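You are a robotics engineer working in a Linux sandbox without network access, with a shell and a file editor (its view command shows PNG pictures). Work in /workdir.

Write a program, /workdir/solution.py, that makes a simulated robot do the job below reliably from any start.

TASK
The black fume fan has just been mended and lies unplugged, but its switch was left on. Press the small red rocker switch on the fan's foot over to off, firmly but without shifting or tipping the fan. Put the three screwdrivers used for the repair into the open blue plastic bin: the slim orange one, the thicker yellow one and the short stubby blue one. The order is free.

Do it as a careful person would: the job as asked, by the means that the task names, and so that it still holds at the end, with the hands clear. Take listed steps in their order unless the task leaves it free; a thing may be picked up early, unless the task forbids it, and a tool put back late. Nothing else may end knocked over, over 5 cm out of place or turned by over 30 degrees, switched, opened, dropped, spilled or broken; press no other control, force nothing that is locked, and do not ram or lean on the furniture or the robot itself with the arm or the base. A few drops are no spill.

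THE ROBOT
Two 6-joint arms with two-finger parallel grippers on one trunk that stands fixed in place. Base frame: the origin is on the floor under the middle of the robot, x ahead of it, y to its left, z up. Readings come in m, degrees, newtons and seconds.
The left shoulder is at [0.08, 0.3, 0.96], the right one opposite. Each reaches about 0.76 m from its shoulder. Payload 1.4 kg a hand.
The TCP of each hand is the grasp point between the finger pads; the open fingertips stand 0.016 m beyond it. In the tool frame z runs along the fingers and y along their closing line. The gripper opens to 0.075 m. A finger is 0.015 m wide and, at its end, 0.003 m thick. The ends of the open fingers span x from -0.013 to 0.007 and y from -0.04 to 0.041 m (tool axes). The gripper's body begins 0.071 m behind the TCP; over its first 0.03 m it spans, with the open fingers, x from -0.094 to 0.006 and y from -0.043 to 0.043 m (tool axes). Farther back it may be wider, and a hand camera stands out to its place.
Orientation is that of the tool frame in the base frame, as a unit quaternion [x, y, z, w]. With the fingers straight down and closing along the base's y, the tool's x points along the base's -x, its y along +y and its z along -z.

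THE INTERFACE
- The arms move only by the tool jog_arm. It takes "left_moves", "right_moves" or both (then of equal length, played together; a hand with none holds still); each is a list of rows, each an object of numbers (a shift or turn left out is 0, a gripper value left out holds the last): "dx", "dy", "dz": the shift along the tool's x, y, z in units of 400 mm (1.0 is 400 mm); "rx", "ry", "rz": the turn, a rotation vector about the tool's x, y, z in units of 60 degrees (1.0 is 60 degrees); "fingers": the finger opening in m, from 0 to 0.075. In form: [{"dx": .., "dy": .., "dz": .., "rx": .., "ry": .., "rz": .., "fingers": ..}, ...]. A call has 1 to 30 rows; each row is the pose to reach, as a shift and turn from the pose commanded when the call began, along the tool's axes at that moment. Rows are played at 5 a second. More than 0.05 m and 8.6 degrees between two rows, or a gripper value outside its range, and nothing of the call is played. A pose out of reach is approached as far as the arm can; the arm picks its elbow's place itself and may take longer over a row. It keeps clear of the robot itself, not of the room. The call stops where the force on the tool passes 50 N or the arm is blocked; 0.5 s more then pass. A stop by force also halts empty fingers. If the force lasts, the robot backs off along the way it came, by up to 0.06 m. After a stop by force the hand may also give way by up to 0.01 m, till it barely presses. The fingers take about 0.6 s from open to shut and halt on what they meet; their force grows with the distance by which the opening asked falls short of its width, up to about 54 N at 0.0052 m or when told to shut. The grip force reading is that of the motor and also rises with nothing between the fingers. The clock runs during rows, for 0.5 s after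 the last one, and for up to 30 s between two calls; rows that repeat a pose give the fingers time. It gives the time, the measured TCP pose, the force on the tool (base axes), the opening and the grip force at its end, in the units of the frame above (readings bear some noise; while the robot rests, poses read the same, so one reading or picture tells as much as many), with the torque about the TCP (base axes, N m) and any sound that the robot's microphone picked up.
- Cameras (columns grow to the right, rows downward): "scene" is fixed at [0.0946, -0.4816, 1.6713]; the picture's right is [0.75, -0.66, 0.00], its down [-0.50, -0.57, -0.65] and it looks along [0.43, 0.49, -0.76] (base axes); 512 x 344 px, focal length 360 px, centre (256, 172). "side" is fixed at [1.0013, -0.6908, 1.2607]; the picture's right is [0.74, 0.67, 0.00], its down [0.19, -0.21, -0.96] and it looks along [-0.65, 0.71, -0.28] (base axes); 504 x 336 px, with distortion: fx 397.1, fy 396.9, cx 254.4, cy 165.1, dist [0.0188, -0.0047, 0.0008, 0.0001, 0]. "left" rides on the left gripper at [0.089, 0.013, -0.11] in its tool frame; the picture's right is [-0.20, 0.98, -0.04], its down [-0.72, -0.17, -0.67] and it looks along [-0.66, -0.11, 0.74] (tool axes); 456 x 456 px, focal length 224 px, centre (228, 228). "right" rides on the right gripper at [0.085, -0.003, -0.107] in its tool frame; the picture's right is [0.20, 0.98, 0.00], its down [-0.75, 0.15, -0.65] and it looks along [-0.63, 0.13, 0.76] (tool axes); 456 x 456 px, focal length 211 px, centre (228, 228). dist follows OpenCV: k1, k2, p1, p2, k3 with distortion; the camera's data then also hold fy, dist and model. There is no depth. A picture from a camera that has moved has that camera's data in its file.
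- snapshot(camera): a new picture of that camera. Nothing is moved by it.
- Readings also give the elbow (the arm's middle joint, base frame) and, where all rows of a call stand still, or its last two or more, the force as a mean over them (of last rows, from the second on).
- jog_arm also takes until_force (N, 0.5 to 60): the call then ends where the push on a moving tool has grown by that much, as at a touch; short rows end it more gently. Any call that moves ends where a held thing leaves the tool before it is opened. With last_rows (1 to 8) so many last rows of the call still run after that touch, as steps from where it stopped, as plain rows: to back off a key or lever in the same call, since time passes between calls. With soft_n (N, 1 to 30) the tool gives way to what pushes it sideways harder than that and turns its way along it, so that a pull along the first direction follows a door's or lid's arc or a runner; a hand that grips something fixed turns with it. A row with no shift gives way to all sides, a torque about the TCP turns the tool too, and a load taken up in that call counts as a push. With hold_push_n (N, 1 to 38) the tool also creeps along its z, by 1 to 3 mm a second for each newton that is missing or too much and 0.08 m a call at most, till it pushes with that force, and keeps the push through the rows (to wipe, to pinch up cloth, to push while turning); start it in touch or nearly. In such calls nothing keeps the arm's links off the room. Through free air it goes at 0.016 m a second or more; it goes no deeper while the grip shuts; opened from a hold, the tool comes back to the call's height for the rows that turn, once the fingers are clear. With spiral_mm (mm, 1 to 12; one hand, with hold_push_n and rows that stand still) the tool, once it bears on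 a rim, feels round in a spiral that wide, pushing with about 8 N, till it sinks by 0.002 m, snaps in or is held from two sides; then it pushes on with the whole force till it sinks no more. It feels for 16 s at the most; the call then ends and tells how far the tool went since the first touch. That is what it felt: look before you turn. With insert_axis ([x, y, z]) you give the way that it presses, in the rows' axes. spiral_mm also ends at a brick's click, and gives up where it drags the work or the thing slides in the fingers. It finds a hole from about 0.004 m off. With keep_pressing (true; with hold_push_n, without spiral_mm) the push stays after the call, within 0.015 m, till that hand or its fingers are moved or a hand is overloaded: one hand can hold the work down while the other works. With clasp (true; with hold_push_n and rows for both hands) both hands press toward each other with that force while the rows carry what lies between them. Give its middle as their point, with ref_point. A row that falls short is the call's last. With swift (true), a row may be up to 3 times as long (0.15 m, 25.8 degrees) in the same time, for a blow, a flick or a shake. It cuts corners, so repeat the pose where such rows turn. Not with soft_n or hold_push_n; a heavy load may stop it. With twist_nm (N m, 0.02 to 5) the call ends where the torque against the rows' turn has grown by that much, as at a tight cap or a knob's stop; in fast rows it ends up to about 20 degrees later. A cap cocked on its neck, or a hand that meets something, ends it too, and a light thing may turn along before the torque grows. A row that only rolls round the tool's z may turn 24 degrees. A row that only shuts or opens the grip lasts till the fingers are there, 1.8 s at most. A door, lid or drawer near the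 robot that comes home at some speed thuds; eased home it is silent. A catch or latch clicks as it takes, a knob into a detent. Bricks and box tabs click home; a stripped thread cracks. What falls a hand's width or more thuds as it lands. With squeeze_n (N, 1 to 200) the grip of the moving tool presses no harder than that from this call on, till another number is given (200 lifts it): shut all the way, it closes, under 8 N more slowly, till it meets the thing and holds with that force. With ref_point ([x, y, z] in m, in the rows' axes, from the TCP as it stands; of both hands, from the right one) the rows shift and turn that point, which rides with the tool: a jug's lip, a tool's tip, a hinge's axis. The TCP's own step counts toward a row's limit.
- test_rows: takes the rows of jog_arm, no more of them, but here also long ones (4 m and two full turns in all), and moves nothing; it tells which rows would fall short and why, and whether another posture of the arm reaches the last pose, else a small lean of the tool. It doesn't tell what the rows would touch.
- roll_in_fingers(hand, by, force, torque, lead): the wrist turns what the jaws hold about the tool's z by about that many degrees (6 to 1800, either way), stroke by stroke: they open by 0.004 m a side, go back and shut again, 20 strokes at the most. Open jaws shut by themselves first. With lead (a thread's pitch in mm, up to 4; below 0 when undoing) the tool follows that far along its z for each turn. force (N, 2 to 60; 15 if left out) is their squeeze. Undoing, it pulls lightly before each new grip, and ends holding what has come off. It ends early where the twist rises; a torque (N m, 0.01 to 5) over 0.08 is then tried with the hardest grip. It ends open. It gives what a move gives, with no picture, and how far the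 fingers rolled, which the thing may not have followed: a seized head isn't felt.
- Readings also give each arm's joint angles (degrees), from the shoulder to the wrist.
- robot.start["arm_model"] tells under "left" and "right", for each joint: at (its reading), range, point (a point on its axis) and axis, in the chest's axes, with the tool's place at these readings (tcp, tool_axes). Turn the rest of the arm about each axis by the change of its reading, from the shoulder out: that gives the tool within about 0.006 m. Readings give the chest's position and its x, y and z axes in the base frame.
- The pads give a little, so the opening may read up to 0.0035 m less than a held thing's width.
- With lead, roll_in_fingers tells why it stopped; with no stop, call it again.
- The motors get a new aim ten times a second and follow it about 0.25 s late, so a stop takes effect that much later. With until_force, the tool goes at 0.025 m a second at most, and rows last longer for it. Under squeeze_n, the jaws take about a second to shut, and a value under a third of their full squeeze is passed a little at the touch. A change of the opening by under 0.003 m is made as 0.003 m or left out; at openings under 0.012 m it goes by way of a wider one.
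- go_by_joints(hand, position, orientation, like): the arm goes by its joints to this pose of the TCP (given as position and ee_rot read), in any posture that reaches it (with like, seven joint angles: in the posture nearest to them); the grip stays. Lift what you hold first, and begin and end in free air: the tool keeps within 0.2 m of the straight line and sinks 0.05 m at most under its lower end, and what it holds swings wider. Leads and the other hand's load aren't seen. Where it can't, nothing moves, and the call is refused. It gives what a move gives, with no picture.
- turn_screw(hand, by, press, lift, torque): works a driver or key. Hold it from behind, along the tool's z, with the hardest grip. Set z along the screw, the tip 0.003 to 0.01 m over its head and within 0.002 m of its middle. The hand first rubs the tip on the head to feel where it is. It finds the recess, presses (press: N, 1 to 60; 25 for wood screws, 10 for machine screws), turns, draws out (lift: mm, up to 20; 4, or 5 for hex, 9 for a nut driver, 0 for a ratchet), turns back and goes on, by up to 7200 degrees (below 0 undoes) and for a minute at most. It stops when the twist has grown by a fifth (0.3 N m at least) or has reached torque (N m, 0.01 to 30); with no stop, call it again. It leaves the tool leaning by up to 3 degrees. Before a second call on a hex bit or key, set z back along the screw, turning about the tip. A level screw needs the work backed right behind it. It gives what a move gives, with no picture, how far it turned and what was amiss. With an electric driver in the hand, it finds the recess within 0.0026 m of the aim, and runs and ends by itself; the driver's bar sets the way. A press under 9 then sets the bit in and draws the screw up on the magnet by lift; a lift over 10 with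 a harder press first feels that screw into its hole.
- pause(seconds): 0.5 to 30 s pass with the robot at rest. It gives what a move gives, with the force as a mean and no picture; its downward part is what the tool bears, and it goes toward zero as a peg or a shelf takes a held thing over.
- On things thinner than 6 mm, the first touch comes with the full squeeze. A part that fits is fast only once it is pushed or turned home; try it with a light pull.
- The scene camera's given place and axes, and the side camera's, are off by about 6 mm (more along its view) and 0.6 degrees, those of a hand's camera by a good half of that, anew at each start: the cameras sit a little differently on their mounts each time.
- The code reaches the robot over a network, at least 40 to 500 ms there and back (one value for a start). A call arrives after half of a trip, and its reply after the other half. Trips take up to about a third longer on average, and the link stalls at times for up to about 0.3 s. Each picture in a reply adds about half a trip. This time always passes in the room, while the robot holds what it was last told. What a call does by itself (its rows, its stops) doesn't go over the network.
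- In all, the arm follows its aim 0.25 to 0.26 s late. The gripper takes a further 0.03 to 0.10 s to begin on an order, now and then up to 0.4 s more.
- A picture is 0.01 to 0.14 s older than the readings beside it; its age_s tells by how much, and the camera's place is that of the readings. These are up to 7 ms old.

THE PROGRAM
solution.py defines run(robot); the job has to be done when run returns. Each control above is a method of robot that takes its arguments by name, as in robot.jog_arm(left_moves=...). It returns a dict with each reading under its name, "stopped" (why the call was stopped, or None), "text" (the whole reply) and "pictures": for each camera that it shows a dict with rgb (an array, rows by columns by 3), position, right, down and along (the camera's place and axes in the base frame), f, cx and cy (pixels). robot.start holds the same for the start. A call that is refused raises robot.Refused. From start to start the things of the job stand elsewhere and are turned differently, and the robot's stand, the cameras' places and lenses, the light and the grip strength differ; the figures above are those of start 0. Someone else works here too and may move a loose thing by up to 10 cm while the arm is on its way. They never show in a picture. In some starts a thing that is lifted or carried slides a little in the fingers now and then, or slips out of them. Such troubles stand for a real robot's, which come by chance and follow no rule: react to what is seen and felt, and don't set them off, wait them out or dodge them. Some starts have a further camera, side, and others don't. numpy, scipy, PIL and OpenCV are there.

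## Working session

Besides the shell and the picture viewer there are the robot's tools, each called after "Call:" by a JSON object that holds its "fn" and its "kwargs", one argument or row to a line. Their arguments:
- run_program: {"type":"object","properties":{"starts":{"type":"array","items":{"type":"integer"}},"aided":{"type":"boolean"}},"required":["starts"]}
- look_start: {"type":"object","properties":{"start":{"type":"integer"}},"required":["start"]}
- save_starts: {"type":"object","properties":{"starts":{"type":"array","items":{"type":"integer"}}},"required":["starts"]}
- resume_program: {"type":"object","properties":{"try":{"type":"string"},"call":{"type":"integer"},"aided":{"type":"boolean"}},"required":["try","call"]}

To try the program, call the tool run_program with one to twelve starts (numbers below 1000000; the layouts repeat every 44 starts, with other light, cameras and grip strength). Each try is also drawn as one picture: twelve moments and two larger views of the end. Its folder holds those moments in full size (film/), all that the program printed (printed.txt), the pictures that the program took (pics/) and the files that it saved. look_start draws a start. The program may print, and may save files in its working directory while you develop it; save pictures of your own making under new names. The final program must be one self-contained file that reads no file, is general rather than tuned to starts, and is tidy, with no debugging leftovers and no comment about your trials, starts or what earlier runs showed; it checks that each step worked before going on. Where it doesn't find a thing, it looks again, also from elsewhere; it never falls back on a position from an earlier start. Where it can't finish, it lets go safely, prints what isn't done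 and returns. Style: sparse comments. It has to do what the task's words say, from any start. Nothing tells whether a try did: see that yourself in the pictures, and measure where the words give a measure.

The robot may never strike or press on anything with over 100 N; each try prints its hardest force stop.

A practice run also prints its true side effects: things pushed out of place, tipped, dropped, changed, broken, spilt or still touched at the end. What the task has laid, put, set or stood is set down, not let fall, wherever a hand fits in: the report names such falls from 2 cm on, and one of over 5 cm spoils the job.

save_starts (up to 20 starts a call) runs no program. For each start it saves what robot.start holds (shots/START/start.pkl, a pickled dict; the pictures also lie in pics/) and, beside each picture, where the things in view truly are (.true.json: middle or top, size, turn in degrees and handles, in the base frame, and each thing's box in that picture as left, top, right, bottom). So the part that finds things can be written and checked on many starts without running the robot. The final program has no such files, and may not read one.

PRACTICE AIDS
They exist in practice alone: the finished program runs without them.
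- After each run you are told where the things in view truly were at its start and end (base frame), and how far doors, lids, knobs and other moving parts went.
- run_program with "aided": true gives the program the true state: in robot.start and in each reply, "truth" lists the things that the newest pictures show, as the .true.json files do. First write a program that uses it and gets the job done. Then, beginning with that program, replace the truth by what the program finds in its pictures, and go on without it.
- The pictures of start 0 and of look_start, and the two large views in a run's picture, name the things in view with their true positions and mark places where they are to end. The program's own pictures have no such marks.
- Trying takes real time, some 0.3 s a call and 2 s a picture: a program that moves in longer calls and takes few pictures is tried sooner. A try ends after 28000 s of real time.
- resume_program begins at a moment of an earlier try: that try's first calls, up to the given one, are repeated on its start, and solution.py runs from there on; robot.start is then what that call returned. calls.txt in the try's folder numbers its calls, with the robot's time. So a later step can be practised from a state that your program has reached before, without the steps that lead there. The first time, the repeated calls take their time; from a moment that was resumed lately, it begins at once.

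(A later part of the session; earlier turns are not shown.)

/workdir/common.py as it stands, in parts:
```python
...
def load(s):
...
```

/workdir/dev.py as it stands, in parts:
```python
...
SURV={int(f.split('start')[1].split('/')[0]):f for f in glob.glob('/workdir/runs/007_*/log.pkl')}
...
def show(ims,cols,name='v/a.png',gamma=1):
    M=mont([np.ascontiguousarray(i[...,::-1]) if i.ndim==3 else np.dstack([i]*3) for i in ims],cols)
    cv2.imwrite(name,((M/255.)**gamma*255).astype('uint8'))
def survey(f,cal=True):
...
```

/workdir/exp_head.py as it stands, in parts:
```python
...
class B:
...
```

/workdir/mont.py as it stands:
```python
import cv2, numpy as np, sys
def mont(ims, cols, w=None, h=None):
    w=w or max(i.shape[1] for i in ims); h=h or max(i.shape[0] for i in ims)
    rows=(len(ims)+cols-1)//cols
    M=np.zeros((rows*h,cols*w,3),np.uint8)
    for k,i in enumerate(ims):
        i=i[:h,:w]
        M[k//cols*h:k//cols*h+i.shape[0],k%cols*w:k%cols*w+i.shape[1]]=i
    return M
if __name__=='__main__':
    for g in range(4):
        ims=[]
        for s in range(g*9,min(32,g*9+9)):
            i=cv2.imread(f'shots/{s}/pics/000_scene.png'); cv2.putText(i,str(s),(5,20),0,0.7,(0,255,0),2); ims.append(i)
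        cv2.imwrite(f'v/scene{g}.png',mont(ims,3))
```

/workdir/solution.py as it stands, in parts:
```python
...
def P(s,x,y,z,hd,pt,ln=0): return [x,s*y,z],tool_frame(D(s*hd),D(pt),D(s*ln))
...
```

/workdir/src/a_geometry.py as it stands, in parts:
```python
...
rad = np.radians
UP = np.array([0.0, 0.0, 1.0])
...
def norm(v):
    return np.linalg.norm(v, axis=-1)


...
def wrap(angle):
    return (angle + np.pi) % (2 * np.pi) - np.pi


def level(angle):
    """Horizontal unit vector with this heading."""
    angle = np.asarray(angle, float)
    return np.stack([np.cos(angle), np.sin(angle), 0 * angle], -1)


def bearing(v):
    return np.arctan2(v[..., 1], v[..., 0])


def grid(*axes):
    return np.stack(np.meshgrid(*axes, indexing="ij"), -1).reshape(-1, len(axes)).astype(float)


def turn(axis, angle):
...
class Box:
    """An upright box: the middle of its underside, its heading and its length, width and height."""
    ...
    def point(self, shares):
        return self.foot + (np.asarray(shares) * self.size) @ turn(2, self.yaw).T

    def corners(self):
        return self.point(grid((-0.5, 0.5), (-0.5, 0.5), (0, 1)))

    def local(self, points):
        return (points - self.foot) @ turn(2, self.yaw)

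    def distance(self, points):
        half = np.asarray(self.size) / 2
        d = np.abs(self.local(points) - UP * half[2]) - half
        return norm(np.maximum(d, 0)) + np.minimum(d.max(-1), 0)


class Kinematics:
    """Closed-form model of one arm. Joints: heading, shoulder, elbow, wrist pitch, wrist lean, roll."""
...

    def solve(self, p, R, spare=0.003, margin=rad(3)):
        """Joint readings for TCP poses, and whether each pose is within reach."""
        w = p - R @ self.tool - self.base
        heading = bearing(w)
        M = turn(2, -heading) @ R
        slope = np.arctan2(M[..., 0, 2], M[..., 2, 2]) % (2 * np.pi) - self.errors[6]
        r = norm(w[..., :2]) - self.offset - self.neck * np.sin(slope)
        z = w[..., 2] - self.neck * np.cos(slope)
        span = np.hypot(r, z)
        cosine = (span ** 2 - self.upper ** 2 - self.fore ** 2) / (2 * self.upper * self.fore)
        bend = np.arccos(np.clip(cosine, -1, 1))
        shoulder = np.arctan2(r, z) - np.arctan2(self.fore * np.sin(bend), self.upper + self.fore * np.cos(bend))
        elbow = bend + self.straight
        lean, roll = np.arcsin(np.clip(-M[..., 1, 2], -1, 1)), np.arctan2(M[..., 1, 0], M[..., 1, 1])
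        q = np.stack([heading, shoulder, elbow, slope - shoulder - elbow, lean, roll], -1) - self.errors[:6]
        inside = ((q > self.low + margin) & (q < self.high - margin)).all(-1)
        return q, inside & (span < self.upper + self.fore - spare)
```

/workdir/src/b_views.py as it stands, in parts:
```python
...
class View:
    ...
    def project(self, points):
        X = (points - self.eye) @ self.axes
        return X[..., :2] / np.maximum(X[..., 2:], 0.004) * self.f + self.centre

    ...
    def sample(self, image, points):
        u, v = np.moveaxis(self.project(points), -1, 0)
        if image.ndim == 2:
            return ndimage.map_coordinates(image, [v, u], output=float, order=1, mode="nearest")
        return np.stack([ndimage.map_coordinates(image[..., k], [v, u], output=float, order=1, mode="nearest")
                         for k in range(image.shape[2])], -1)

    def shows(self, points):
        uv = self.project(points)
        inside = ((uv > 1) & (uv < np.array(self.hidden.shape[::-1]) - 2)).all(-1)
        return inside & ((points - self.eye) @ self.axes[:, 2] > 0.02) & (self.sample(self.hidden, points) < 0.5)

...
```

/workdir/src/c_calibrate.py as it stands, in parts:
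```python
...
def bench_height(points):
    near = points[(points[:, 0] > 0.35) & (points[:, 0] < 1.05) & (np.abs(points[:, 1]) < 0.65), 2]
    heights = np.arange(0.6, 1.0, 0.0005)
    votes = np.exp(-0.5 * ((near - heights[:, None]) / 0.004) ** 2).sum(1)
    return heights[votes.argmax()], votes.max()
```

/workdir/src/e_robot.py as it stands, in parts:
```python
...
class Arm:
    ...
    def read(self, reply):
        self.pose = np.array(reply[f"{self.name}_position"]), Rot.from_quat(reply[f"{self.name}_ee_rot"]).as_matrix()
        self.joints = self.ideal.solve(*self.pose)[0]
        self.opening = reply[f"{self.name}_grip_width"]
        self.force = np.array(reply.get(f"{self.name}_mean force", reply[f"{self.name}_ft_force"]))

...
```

```bash
cd /workdir && cat > t2.py <<'E'
from dev import *
s=int(sys.argv[1])
t=time.time(); arms,V,T,X=survey(SURV[s]); print(time.time()-t,[v.name for v in V])
show([v.rgb[::-1,::-1] if v.arm else v.rgb for v in V],4)
for k,t in T.items(): print(t)
E
python t2.py 1
```

```text
1.1096537113189697 ['scene', 'right', 'left', 'side', 'left', 'right', 'right', 'right', 'left', 'right', 'left', 'left']
{'name': 'fume fan switch', 'centre': [0.517, 0.278, 0.883], 'handles': [[0.51, 0.277, 0.884], [0.523, 0.28, 0.887]], 'moves': 'turns', 'axis': [0.19, -0.98, 0.0], 'pivot': [0.517, 0.279, 0.881], 'now': 12.0, 'shut_open': [-12.0, 12.0]}
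{'name': 'fume fan', 'centre': [0.543, 0.335, 0.933], 'size': [0.162, 0.097, 0.155], 'yaw': -79.0, 'tilt': 0, 'foot_top_z': [0.855, 1.011]}
{'name': 'flat screwdriver', 'centre': [0.667, 0.081, 0.863], 'size': [0.146, 0.02, 0.02], 'yaw': 75.0, 'tilt': 3, 'foot_top_z': [0.85, 0.875]}
{'name': 'knob bin', 'centre': [0.599, -0.205, 0.918], 'size': [0.14, 0.213, 0.125], 'yaw': 161.0, 'tilt': 0, 'foot_top_z': [0.855, 0.98], 'handles': [[0.634, -0.107, 0.92]]}
{'name': 'stubby screwdriver', 'centre': [0.567, 0.038, 0.871], 'size': [0.088, 0.033, 0.032], 'yaw': 85.0, 'tilt': 0, 'foot_top_z': [0.855, 0.887], 'handles': [[0.565, 0.014, 0.871]]}
{'name': 'cross-head screwdriver', 'centre': [0.683, -0.017, 0.87], 'size': [0.152, 0.026, 0.026], 'yaw': 5.0, 'tilt': 3, 'foot_top_z': [0.853, 0.887]}
{'name': 'fan rotor', 'centre': [0.543, 0.335, 0.94], 'moves': 'turns', 'axis': [0.98, 0.19, 0.0], 'pivot': [0.543, 0.335, 0.94], 'now': -0.0, 'shut_open': [0.0, 360.0]}
{'name': 'fume fan cord', 'centre': [0.602, 0.388, 0.922], 'corners': [[0.65, 0.386, 0.907], [0.55, 0.424, 0.927], [0.55, 0.422, 0.92], [0.609, 0.341, 0.862]], 'top_z': 0.977}
{'name': 'fume fan plug', 'centre': [0.619, 0.417, 0.876], 'size': [0.034, 0.038, 0.041], 'yaw': -81.0, 'tilt': 12, 'foot_top_z': [0.851, 0.901]}
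{'name': 'bass neck', 'centre': [0.696, 0.729, 0.876], 'size': [0.766, 0.068, 0.041], 'yaw': -85.0, 'tilt': 0, 'foot_top_z': [0.855, 0.897]}
{'name': 'roll of copper tape', 'centre': [0.758, 0.244, 0.88], 'size': [0.087, 0.087, 0.049], 'yaw': -131.0, 'tilt': 0, 'foot_top_z': [0.855, 0.905]}
{'name': 'black test lead', 'centre': [0.802, -0.045, 0.89], 'corners': [[0.938, -0.222, 0.963], [0.848, 0.174, 0.861], [0.745, 0.088, 0.857], [0.868, -0.208, 0.951]], 'top_z': 0.971}
{'name': 'red test lead', 'centre': [0.821, -0.095, 0.902], 'corners': [[0.95, -0.212, 0.963], [0.853, 0.04, 0.865], [0.747, -0.011, 0.862], [0.881, -0.202, 0.962]], 'top_z': 0.97}
{'name': 'dome knob', 'centre': [0.655, -0.158, 0.869], 'size': [0.018, 0.018, 0.019], 'yaw': 161.0, 'tilt': 0, 'foot_top_z': [0.859, 0.878]}
{'name': 'skirted knob', 'centre': [0.64, -0.193, 0.867], 'size': [0.022, 0.022, 0.015], 'yaw': -58.0, 'tilt': 0, 'foot_top_z': [0.859, 0.874]}
{'name': 'barrel knob', 'centre': [0.627, -0.225, 0.866], 'size': [0.025, 0.025, 0.013], 'yaw': 83.0, 'tilt': 0, 'foot_top_z': [0.859, 0.873]}
```

View /workdir/v/a.png

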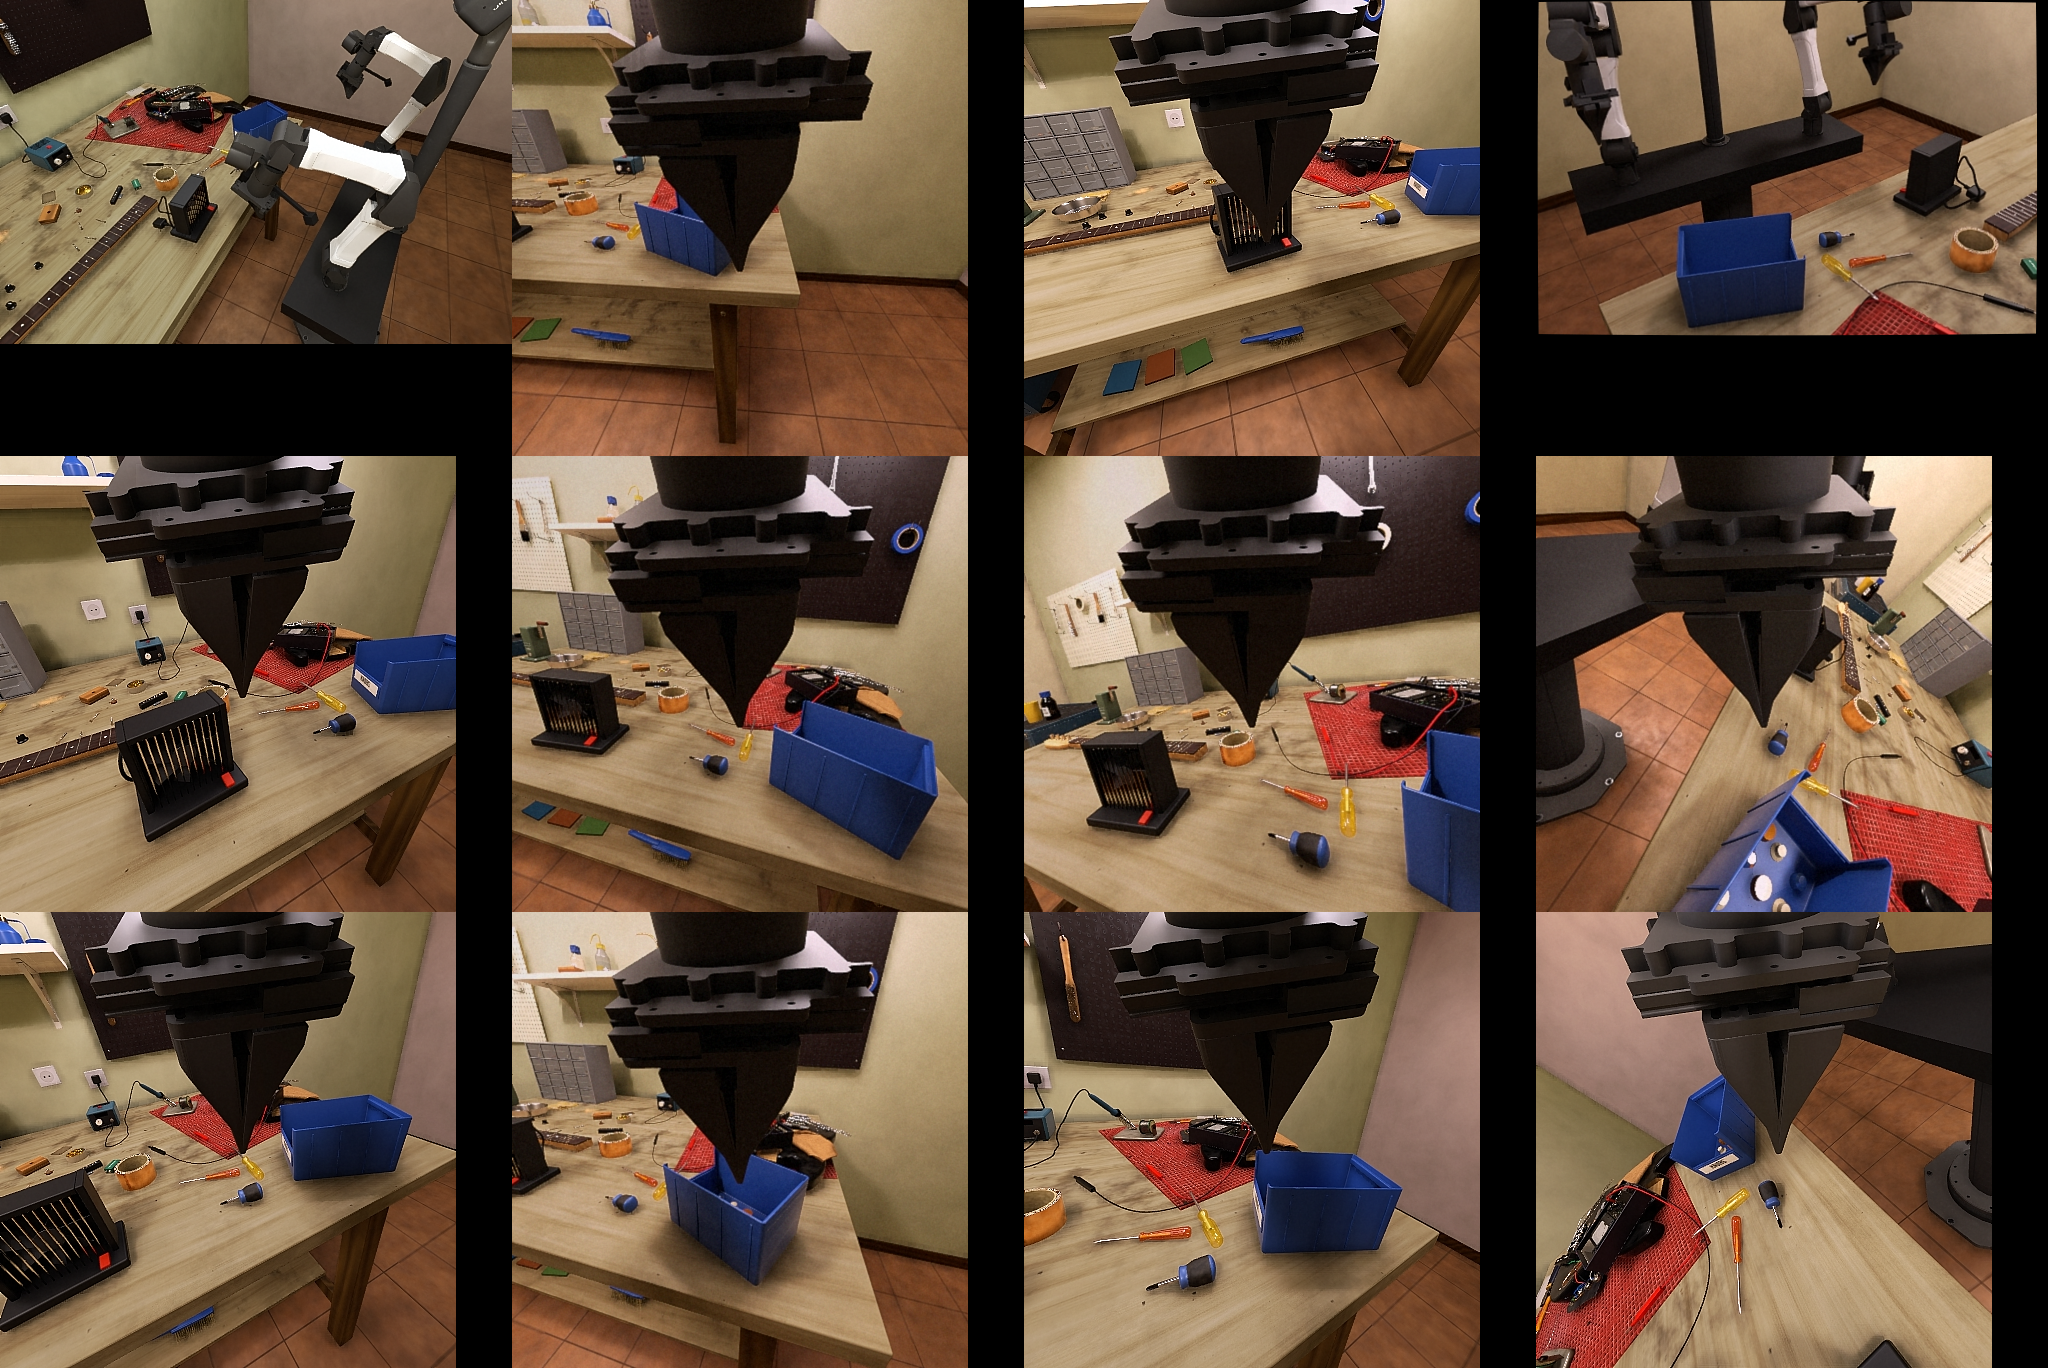

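```bash
cd /workdir && cat > t3.py <<'E'
from dev import *
import os
ims=[]
for s in [1,2,5,8,11,12,14,16]:
    arms,V,T,X=survey(SURV[s])
    for n in('flat','cross-head','stubby'):
        t=T[n+' screwdriver']; c=np.array(t['centre']); a=level(rad(t['yaw'])); b=np.cross(UP,a)
        c[2]=bench_height(X)[0]+t['size'][1]/2
        g=grid(np.arange(-.03,.03,.0005),np.arange(-.11,.11,.0005)); P=(c+g[:,:1]*b+g[:,1:]*a).reshape(120,-1,3)
        v=max([v for v in V if v.arm and v.shows(P[60]).mean()>.9],key=lambda v:(v.eye[2]-c[2])/norm(v.eye-c)**2)
        im=v.sample(v.rgb,P).astype('uint8').copy(); cv2.putText(im,f"{s} {t['size']}",(2,12),0,.45,(0,0,0)); ims.append(im)
show(ims,3)
E
python t3.py
```

```text
(no output)
```

View /workdir/v/a.png

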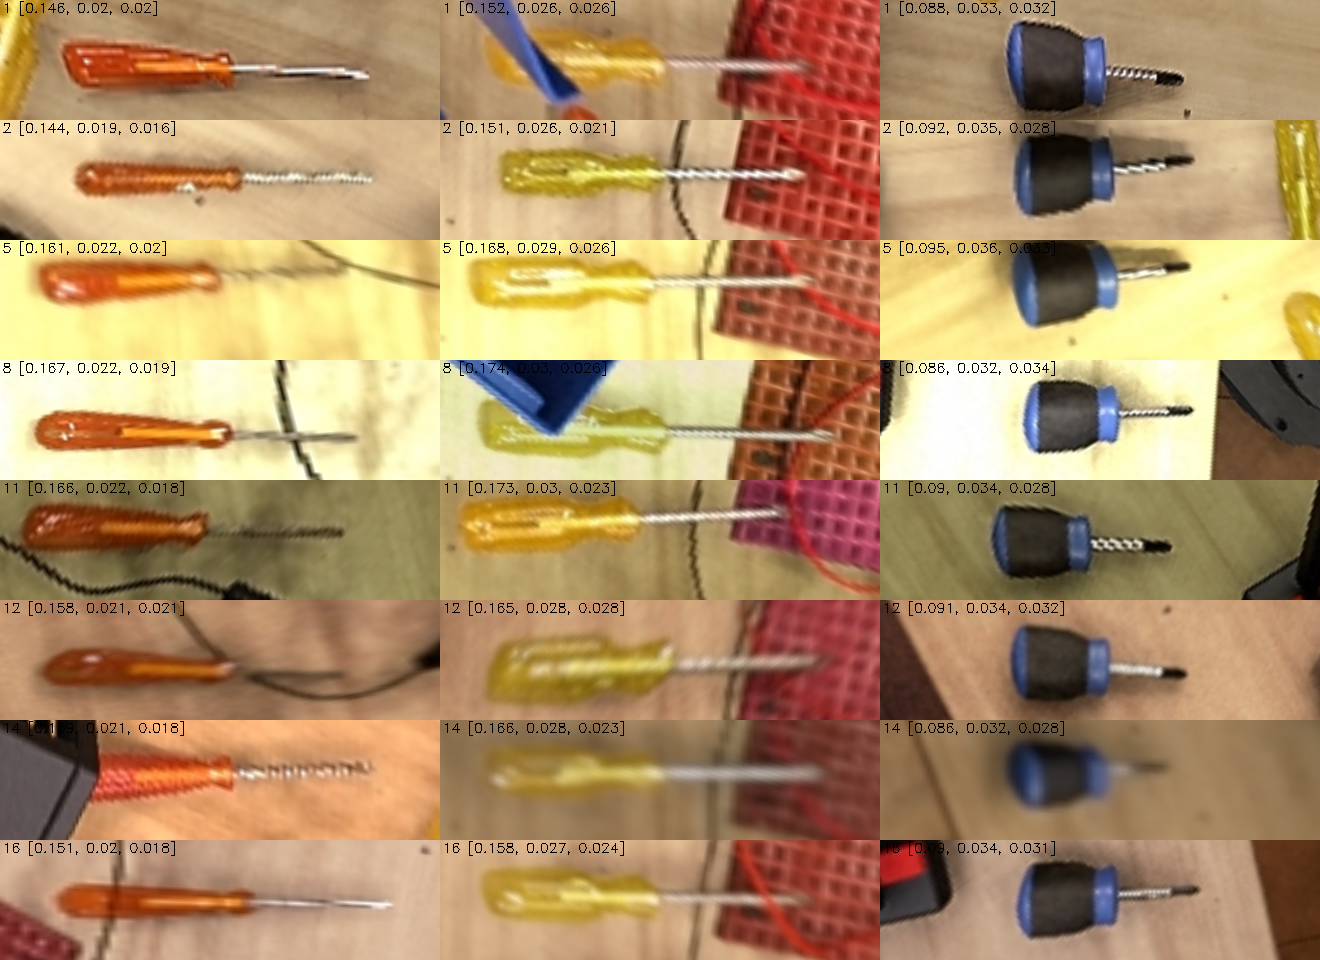

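```bash
cd /workdir && python - <<'E'
import re
s=open('src/a_geometry.py').read()
old=s[s.index('    def solve(self'):]
new='''    def solve(self, p, R):
        """Joint readings for TCP poses, and the slack to the arm's limits (below 0: out of reach)."""
        w = p - R @ self.tool - self.base
        heading = bearing(w)
        M = turn(2, -heading) @ R
        slope = np.arctan2(M[..., 0, 2], M[..., 2, 2]) % (2 * np.pi) - self.errors[6]
        r = norm(w[..., :2]) - self.offset - self.neck * np.sin(slope)
        z = w[..., 2] - self.neck * np.cos(slope)
        span = np.hypot(r, z)
        cosine = (span ** 2 - self.upper ** 2 - self.fore ** 2) / (2 * self.upper * self.fore)
        bend = np.arccos(np.clip(cosine, -1, 1))
        shoulder = np.arctan2(r, z) - np.arctan2(self.fore * np.sin(bend), self.upper + self.fore * np.cos(bend))
        elbow = bend + self.straight
        lean, roll = np.arcsin(np.clip(-M[..., 1, 2], -1, 1)), np.arctan2(M[..., 1, 0], M[..., 1, 1])
        q = np.stack([heading, shoulder, elbow, slope - shoulder - elbow, lean, roll], -1) - self.errors[:6]
        joint_slack = np.minimum(q - self.low, self.high - q).min(-1) - rad(2)
        return q, np.minimum(0.3 * joint_slack, self.upper + self.fore - span - 0.001)

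    def solve_leaning(self, p, R):
        """Like solve, but the fingers swing outward where the wrist can't bend down far enough."""
        for _ in range(4):
            q = self.solve(p, R)[0]
            over = np.maximum(q[..., 3] - self.high[3] + rad(6), 0)
            R = turn(2, q[..., 0]) @ turn(1, -over) @ turn(2, -q[..., 0]) @ R
        return self.solve(p, R)


def search(cost, ranges, count=600, rounds=8):
    """Random search in shrinking steps; cost takes one array for each range. Gives the best values and their cost."""
    rng = np.random.default_rng(0)
    low, high = np.array(ranges, float).T
    best, costs = np.empty((0, len(low))), np.empty(0)
    for k in range(-3, rounds):
        x = rng.uniform(low, high, (count, len(low)))
        if k >= 0:
            x = np.clip(rng.choice(best, count) + rng.normal(size=x.shape) * (high - low) * 0.15 * 0.68 ** k, low, high)
        best, costs = np.vstack([best, x]), np.r_[costs, cost(*x.T)]
        order = np.argsort(costs)[:count // (12 + 4 * max(k, 0))]
        best, costs = best[order], costs[order]
    return best[0], costs[0]
'''
open('src/a_geometry.py','w').write(s.replace(old,new))
E
python - <<'E'
import sys; sys.path.insert(0,'/workdir')
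from dev import *
d,T=load(0)
K=Kinematics(d['arm_model']['right'],np.array(d['chest position']))
np.set_printoptions(precision=3)
print(vars(K)); print(np.degrees(K.low),np.degrees(K.high))
for s in range(32):
    d,T=load(s); b=T['knob bin']; B=Box(np.r_[b['centre'][:2],b['foot_top_z'][0]],rad(b['yaw']-90),np.array(b['size'])[[1,0,2]])
    print(s,B.foot,round(np.degrees(wrap(B.yaw-bearing(B.foot-K.base)))),B.size,T.get('cross-head screwdriver',{}).get('size'),len(T['knobs']), [tuple((B.local(np.array(k['centre']))[:2]*1000).round().astype(int).tolist()) for k in T['knobs']] if len(T['knobs'])>6 else '')
E
```

```text
{'base': array([ 0.06, -0.3 ,  0.96]), 'offset': np.float64(0.020000249998437525), 'upper': np.float64(0.26400753777117814), 'fore': np.float64(0.25219573747389146), 'neck': np.float64(0.0739794869084883), 'tool': array([0.044, 0.   , 0.166]), 'straight': np.float64(0.2400846626339599), 'low': array([-1.745, -1.536,  0.035, -1.536, -1.536, -2.059]), 'high': array([1.745, 2.059, 3.054, 1.536, 1.536, 2.059]), 'errors': array([0., 0., 0., 0., 0., 0., 0.])}
[-100.  -88.    2.  -88.  -88. -118.] [100. 118. 175.  88.  88. 118.]
0 [ 0.584 -0.298  0.836] 3 [0.216 0.139 0.115] [0.156, 0.027, 0.026] 7 [(-18, -2), (-17, 35), (-10, -33), (23, 2), (25, -34), (31, 33), (63, -36)]
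1 [ 0.599 -0.205  0.855] 61 [0.213 0.14  0.125] [0.152, 0.026, 0.026] 0 
2 [ 0.583 -0.29   0.729] 65 [0.213 0.131 0.107] [0.151, 0.026, 0.021] 2 
3 [ 0.548 -0.244  0.799] 84 [0.207 0.139 0.115] [0.165, 0.028, 0.023] 3 
4 [ 0.47  -0.37   0.772] -94 [0.207 0.138 0.114] [0.164, 0.028, 0.023] 6 
5 [ 0.562 -0.308  0.85 ] -172 [0.206 0.139 0.117] [0.168, 0.029, 0.026] 6 
6 [ 0.483 -0.391  0.755] 130 [0.22  0.136 0.109] [0.16, 0.027, 0.024] 8 [(75, 31), (71, 3), (31, 32), (64, -37), (23, 1), (25, -34), (-17, 34), (-19, -1)]
7 [ 0.51  -0.401  0.754] -178 [0.223 0.142 0.109] [0.172, 0.029, 0.023] 8 [(66, -38), (73, 4), (27, -35), (77, 33), (24, 1), (32, 34), (-10, -33), (-19, -3)]
8 [ 0.54  -0.274  0.861] -53 [0.216 0.141 0.122] [0.174, 0.03, 0.026] 7 [(-9, -33), (-18, -2), (23, 1), (-16, 36), (31, 34), (70, 4), (75, 33)]
9 [ 0.638 -0.344  0.765] 118 [0.215 0.136 0.113] [0.168, 0.029, 0.024] 8 [(74, 33), (31, 32), (70, 4), (23, 2), (64, -36), (-18, -2), (26, -33), (-10, -32)]
10 [ 0.641 -0.324  0.83 ] -102 [0.202 0.137 0.113] [0.153, 0.026, 0.024] 7 [(59, -37), (24, -33), (-9, -32), (21, 1), (-17, -1), (65, 4), (29, 33)]
11 [ 0.58  -0.38   0.757] -84 [0.212 0.141 0.108] [0.173, 0.03, 0.023] 6 
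12 [ 0.555 -0.25   0.887] 95 [0.229 0.144 0.123] [0.165, 0.028, 0.028] 3 
13 [ 0.498 -0.376  0.831] -104 [0.212 0.137 0.121] [0.176, 0.03, 0.026] 9 [(25, -34), (-10, -33), (62, -37), (-18, -2), (22, 1), (68, 4), (30, 33), (-16, 34), (72, 32)]
14 [ 0.592 -0.279  0.777] -90 [0.21  0.135 0.111] [0.166, 0.028, 0.023] 9 [(25, -34), (61, -36), (-10, -32), (-18, -1), (22, 1), (67, 4), (30, 32), (-17, 35), (72, 32)]
15 [ 0.494 -0.272  0.817] 66 [0.22  0.137 0.113] [0.171, 0.029, 0.025] 3 
16 [ 0.551 -0.341  0.846] 168 [0.22  0.146 0.12 ] [0.158, 0.027, 0.024] 8 [(76, 35), (71, 4), (65, -39), (31, 35), (24, 1), (27, -36), (-16, 37), (-9, -34)]
17 [ 0.567 -0.329  0.77 ] -100 [0.207 0.134 0.107] [0.157, 0.027, 0.023] 4 
18 [ 0.503 -0.375  0.754] -3 [0.22  0.14  0.107] [0.169, 0.029, 0.023] 9 [(-17, 35), (-18, -2), (-10, -33), (31, 33), (23, 1), (27, -35), (71, 4), (76, 33), (65, -37)]
19 [ 0.499 -0.363  0.773] -4 [0.21  0.141 0.112] [0.169, 0.029, 0.024] 7 [(-18, -2), (-17, 35), (-10, -34), (21, 0), (30, 34), (25, -35), (61, -38)]
20 [ 0.504 -0.304  0.864] 77 [0.227 0.136 0.12 ] [0.166, 0.028, 0.024] 3 
21 [ 0.613 -0.277  0.744] -85 [0.212 0.134 0.103] [0.164, 0.028, 0.022] 9 [(24, -33), (-10, -32), (62, -36), (-18, -2), (22, 0), (68, 3), (30, 32), (-17, 33), (72, 30)]
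22 [ 0.492 -0.356  0.742] -28 [0.208 0.134 0.105] [0.161, 0.027, 0.021] 9 [(-17, -1), (-16, 34), (-10, -31), (22, 0), (24, -33), (29, 31), (61, -35), (67, 4), (71, 31)]
23 [ 0.471 -0.346  0.75 ] 120 [0.204 0.137 0.104] [0.154, 0.026, 0.022] 9 [(70, 31), (29, 32), (66, 2), (21, 0), (60, -38), (-15, 34), (24, -35), (-17, -2), (-9, -32)]
24 [ 0.478 -0.353  0.776] -37 [0.214 0.132 0.115] [0.154, 0.026, 0.023] 4 
25 [ 0.449 -0.314  0.837] -101 [0.207 0.133 0.118] [0.165, 0.028, 0.025] 6 
26 [ 0.452 -0.408  0.753] -146 [0.204 0.132 0.106] [0.164, 0.028, 0.023] 9 [(24, -32), (-9, -31), (60, -35), (-17, -1), (22, 1), (66, 4), (29, 31), (-16, 34), (70, 31)]
27 [ 0.526 -0.41   0.857] 25 [0.204 0.137 0.119] [0.171, 0.029, 0.025] 7 [(-15, 34), (-17, -3), (29, 32), (-9, -33), (22, 1), (24, -35), (71, 31)]
28 [ 0.477 -0.238  0.852] 31 [0.223 0.139 0.119] [0.171, 0.029, 0.025] 6 
29 [ 0.537 -0.255  0.851] 49 [0.202 0.13  0.119] [0.151, 0.026, 0.024] 5 
30 [ 0.522 -0.299  0.749] -89 [0.202 0.136 0.104] [0.166, 0.028, 0.021] 8 [(-10, -32), (23, -33), (59, -36), (-17, -2), (21, 1), (29, 33), (-16, 34), (69, 32)]
31 [ 0.5   -0.387  0.77 ] -63 [0.213 0.142 0.111] [0.166, 0.028, 0.024] 7 [(-10, -34), (-17, -2), (25, -35), (23, 1), (-16, 36), (31, 34), (70, 3)]
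```

```bash
cd /workdir && cat > src/d_world.py <<'E'


# ---------------------------------------------------------------- what is on the bench

@dataclass(frozen=True)
class Kind:
    """A screwdriver's usual size and its handle's profile: shares of the length from the butt, and of the radius."""
    name: str
    length: float
    radius: float
    stations: tuple
    girths: tuple
    grip: tuple


KINDS = (Kind("stubby", 0.089, 0.016, (0, 0.03, 0.1, 0.25, 0.44, 0.55), (0.3, 0.6, 0.95, 1, 0.8, 0.75), (0.22, 0.28)),
         Kind("yellow", 0.163, 0.0125, (0, 0.08, 0.35, 0.44, 0.5, 0.54), (0.6, 1, 0.95, 0.65, 0.8, 0.7), (0.16, 0.29)),
         Kind("orange", 0.156, 0.01, (0, 0.1, 0.2, 0.48, 0.54, 0.57), (0.5, 1, 0.97, 0.55, 0.72, 0.6), (0.16, 0.29)))


@dataclass
class Driver:
    """A screwdriver's butt and the way it points; both may be arrays of candidates."""
    kind: Kind
    butt: np.ndarray
    axis: np.ndarray
    length: float

    def at(self, shares):
        return self.butt[..., None, :] + self.axis[..., None, :] * np.multiply.outer(self.length, shares)[..., None]

    @property
    def handle(self):
        return self.at([0.25])[..., 0, :]

    def spheres(self):
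        shares = np.linspace(0.7 * self.kind.radius / self.kind.length, 1, 11)
        girths = np.interp(shares, self.kind.stations, self.kind.girths, right=0.2)
        return self.at(shares), girths * self.kind.radius

    def carried(self, p, R):
        return Driver(self.kind, p + np.einsum("...ij,...j->...i", R, self.butt),
                      np.einsum("...ij,...j->...i", R, self.axis), self.length)

    def relative(self, p, R):
        return Driver(self.kind, self.butt - p, self.axis, self.length).carried(0, np.swapaxes(R, -1, -2))


def sphere_gap(a, b):
    """The least gap between two sets of spheres; the first may be many sets."""
    (centres, radii), (others, sizes) = a, b
    squares = (centres ** 2).sum(-1)[..., None] - 2 * centres @ others.T + (others ** 2).sum(-1)
    return ((np.sqrt(np.maximum(squares, 0)) - sizes).min(-1, initial=1) - radii).min(-1)


def joined(sets):
    sets = list(sets) or [(np.empty((0, 3)), np.empty(0))]
    return np.concatenate([s[0] for s in sets], -2), np.concatenate([s[1] for s in sets])


BIN_FLOOR, BIN_WALL, BIN_FRONT = 0.004, 0.005, 0.62


@dataclass
class Bench:
    """The bin's and the fan's x axes point to the low front wall and into the grille."""
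    height: float
    bin: Box = None
    fan: Box = None
    switch: np.ndarray = None
    bare: object = None
    lying: dict = field(default_factory=dict)
    stowed: dict = field(default_factory=dict)

    def bin_inside(self, points):
        """How far points are inside the bin's end walls and side walls."""
        return self.bin.size[:2] / 2 - BIN_WALL - np.abs(self.bin.local(points)[..., :2])

    def bin_distance(self, points):
        x, y, z = np.moveaxis(self.bin.local(points), -1, 0)
        length, width, height = self.bin.size
        end, side = np.abs(x) - (length - BIN_WALL) / 2, np.abs(y) - (width - BIN_WALL) / 2
        to_side = side ** 2 + np.maximum(end, 0) ** 2 + np.maximum(z - height, 0) ** 2
        to_end = end ** 2 + np.maximum(side, 0) ** 2 + np.maximum(z - height * np.where(x > 0, BIN_FRONT, 1), 0) ** 2
        return np.sqrt(np.minimum(to_side, to_end)) - BIN_WALL / 2

    def fan_parts(self):
        return [Box(self.fan.point((shift, 0, 0)), self.fan.yaw, self.fan.size * shares)
                for shift, shares in ((0, (1, 1, 0.16)), (0.05, (0.58, 0.88, 1)))]

    def room(self, spheres):
        """The least gap between spheres and the bin or the fan."""
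        centres, radii = spheres
        gaps = [self.bin_distance(centres)] + [part.distance(centres) for part in self.fan_parts()]
        return (np.min(gaps, 0) - radii).min(-1)

    def others(self, kind):
        return joined(driver.spheres() for other, driver in self.lying.items() if other is not kind)
E
cat > t4.py <<'E'
from dev import *
def truth_bench(T):
    b=T['knob bin']; f=T['fume fan']
    W=Bench(b['foot_top_z'][0])
    W.bin=Box(np.r_[b['centre'][:2],W.height],rad(b['yaw']-90),np.array(b['size'])[[1,0,2]])
    W.fan=Box(np.r_[f['centre'][:2],W.height],rad(f['yaw']+90),np.array(f['size'])[[1,0,2]])
    return W
ED=[(i,j) for i in range(8) for j in range(i) if bin(i^j).count('1')==1]
def crop(v,boxes,c,r,n=300,col=(0,255,0)):
    uv=v.project(c); k=n/2/(r*v.f/((c-v.eye)@v.axes[:,2])); sg=-1 if v.arm else 1
    A=np.array([[sg*k,0,n/2-sg*k*uv[0]],[0,sg*k,n/2-sg*k*uv[1]]])
    im=cv2.warpAffine(v.rgb,A,(n,n),flags=cv2.INTER_CUBIC)
    im=((im/255.)**.6*255).astype('uint8')
    for b in boxes:
        P=v.project(b.corners())@A[:,:2].T+A[:,2]
        for i,j in ED: cv2.line(im,tuple(P[i].astype(int).tolist()),tuple(P[j].astype(int).tolist()),col,1)
    return im
if __name__=='__main__':
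  ims=[]
  for s in [1,12,16]:
    arms,V,T,X=survey(SURV[s]); W=truth_bench(T)
    for k in (0,3,4,6,8): ims.append(crop(V[k],W.fan_parts(),W.fan.point((0,0,.5)),.13))
  for k in (3,5,7,10,11): ims.append(crop(V[k],[W.bin],W.bin.point((0,0,.5)),.16))
  show(ims,5)
E
python t4.py
```

```text
(no output)
```

View /workdir/v/a.png

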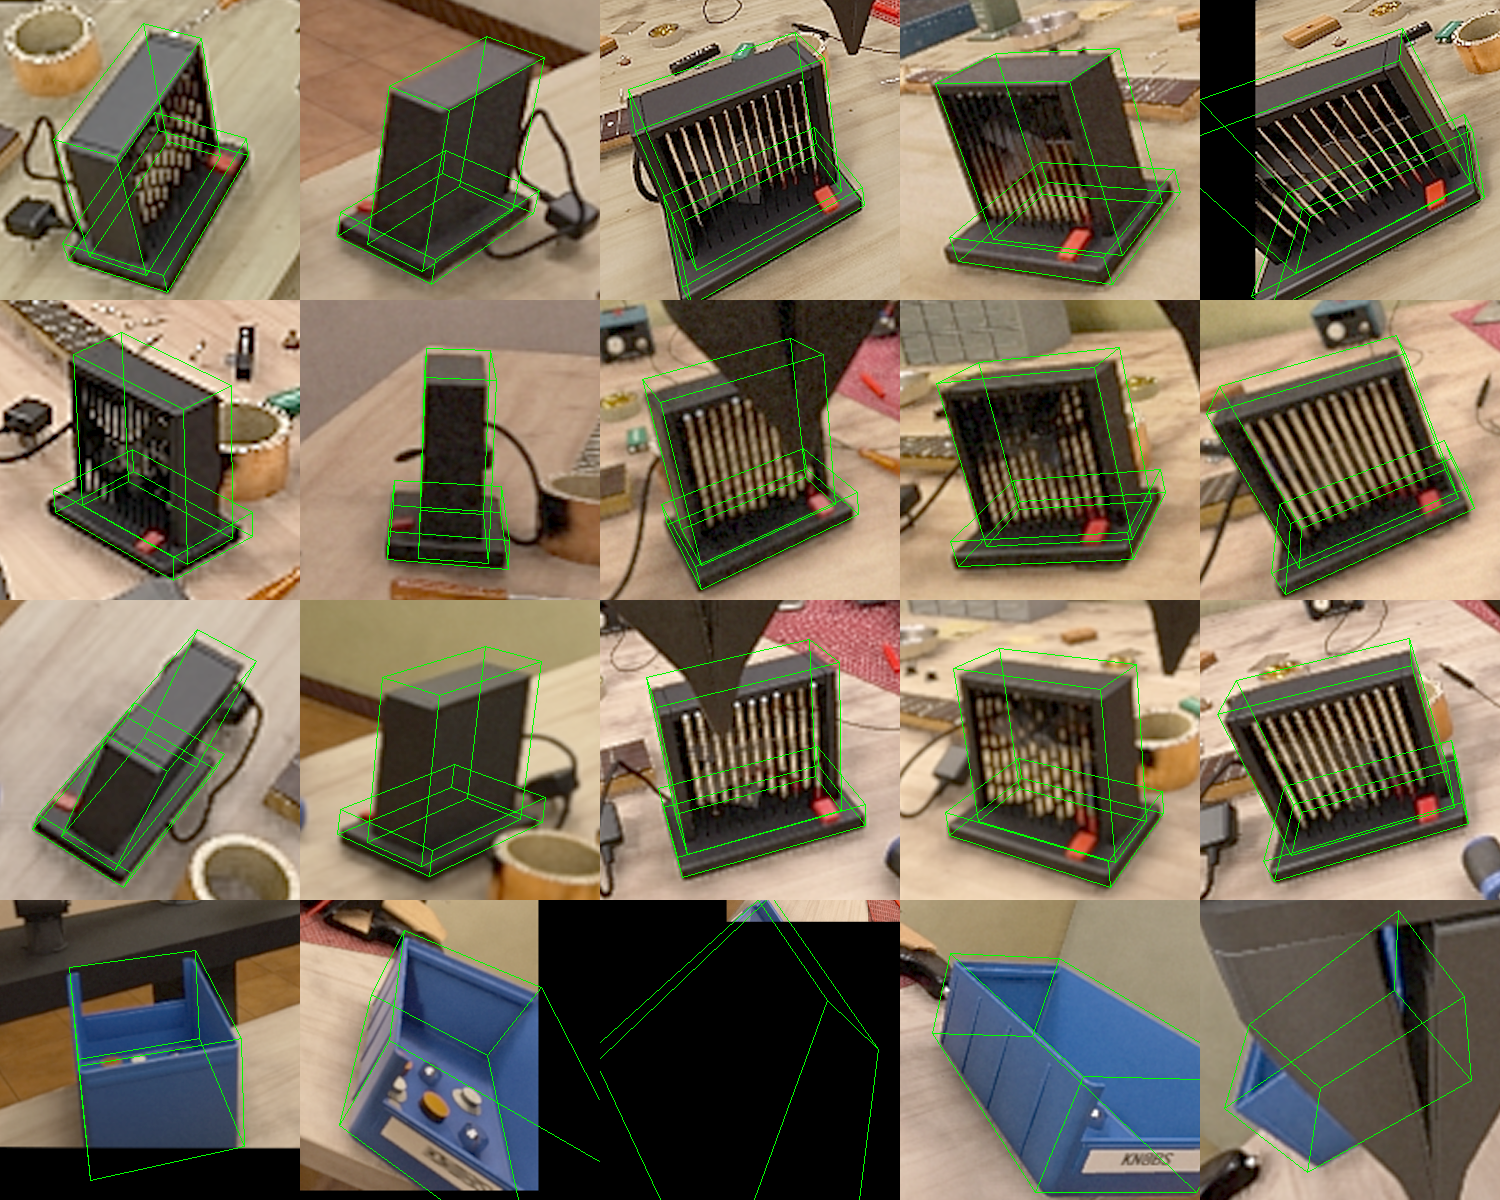

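```bash
cd /workdir && ls src && sed -n 135,175p src/a_geometry.py | head -30
```

```text
a_geometry.py
b_views.py
c_calibrate.py
d_world.py
e_robot.py
        heading = bearing(w)
        M = turn(2, -heading) @ R
        slope = np.arctan2(M[..., 0, 2], M[..., 2, 2]) % (2 * np.pi) - self.errors[6]
        r = norm(w[..., :2]) - self.offset - self.neck * np.sin(slope)
        z = w[..., 2] - self.neck * np.cos(slope)
        span = np.hypot(r, z)
        cosine = (span ** 2 - self.upper ** 2 - self.fore ** 2) / (2 * self.upper * self.fore)
        bend = np.arccos(np.clip(cosine, -1, 1))
        shoulder = np.arctan2(r, z) - np.arctan2(self.fore * np.sin(bend), self.upper + self.fore * np.cos(bend))
        elbow = bend + self.straight
        lean, roll = np.arcsin(np.clip(-M[..., 1, 2], -1, 1)), np.arctan2(M[..., 1, 0], M[..., 1, 1])
        q = np.stack([heading, shoulder, elbow, slope - shoulder - elbow, lean, roll], -1) - self.errors[:6]
        joint_slack = np.minimum(q - self.low, self.high - q).min(-1) - rad(2)
        return q, np.minimum(0.3 * joint_slack, self.upper + self.fore - span - 0.001)

    def solve_leaning(self, p, R):
        """Like solve, but the fingers swing outward where the wrist can't bend down far enough."""
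        for _ in range(4):
            q = self.solve(p, R)[0]
            over = np.maximum(q[..., 3] - self.high[3] + rad(6), 0)
            R = turn(2, q[..., 0]) @ turn(1, -over) @ turn(2, -q[..., 0]) @ R
        return self.solve(p, R)


def search(cost, ranges, count=600, rounds=8):
    """Random search in shrinking steps; cost takes one array for each range. Gives the best values and their cost."""
    rng = np.random.default_rng(0)
    low, high = np.array(ranges, float).T
    best, costs = np.empty((0, len(low))), np.empty(0)
    for k in range(-3, rounds):
```

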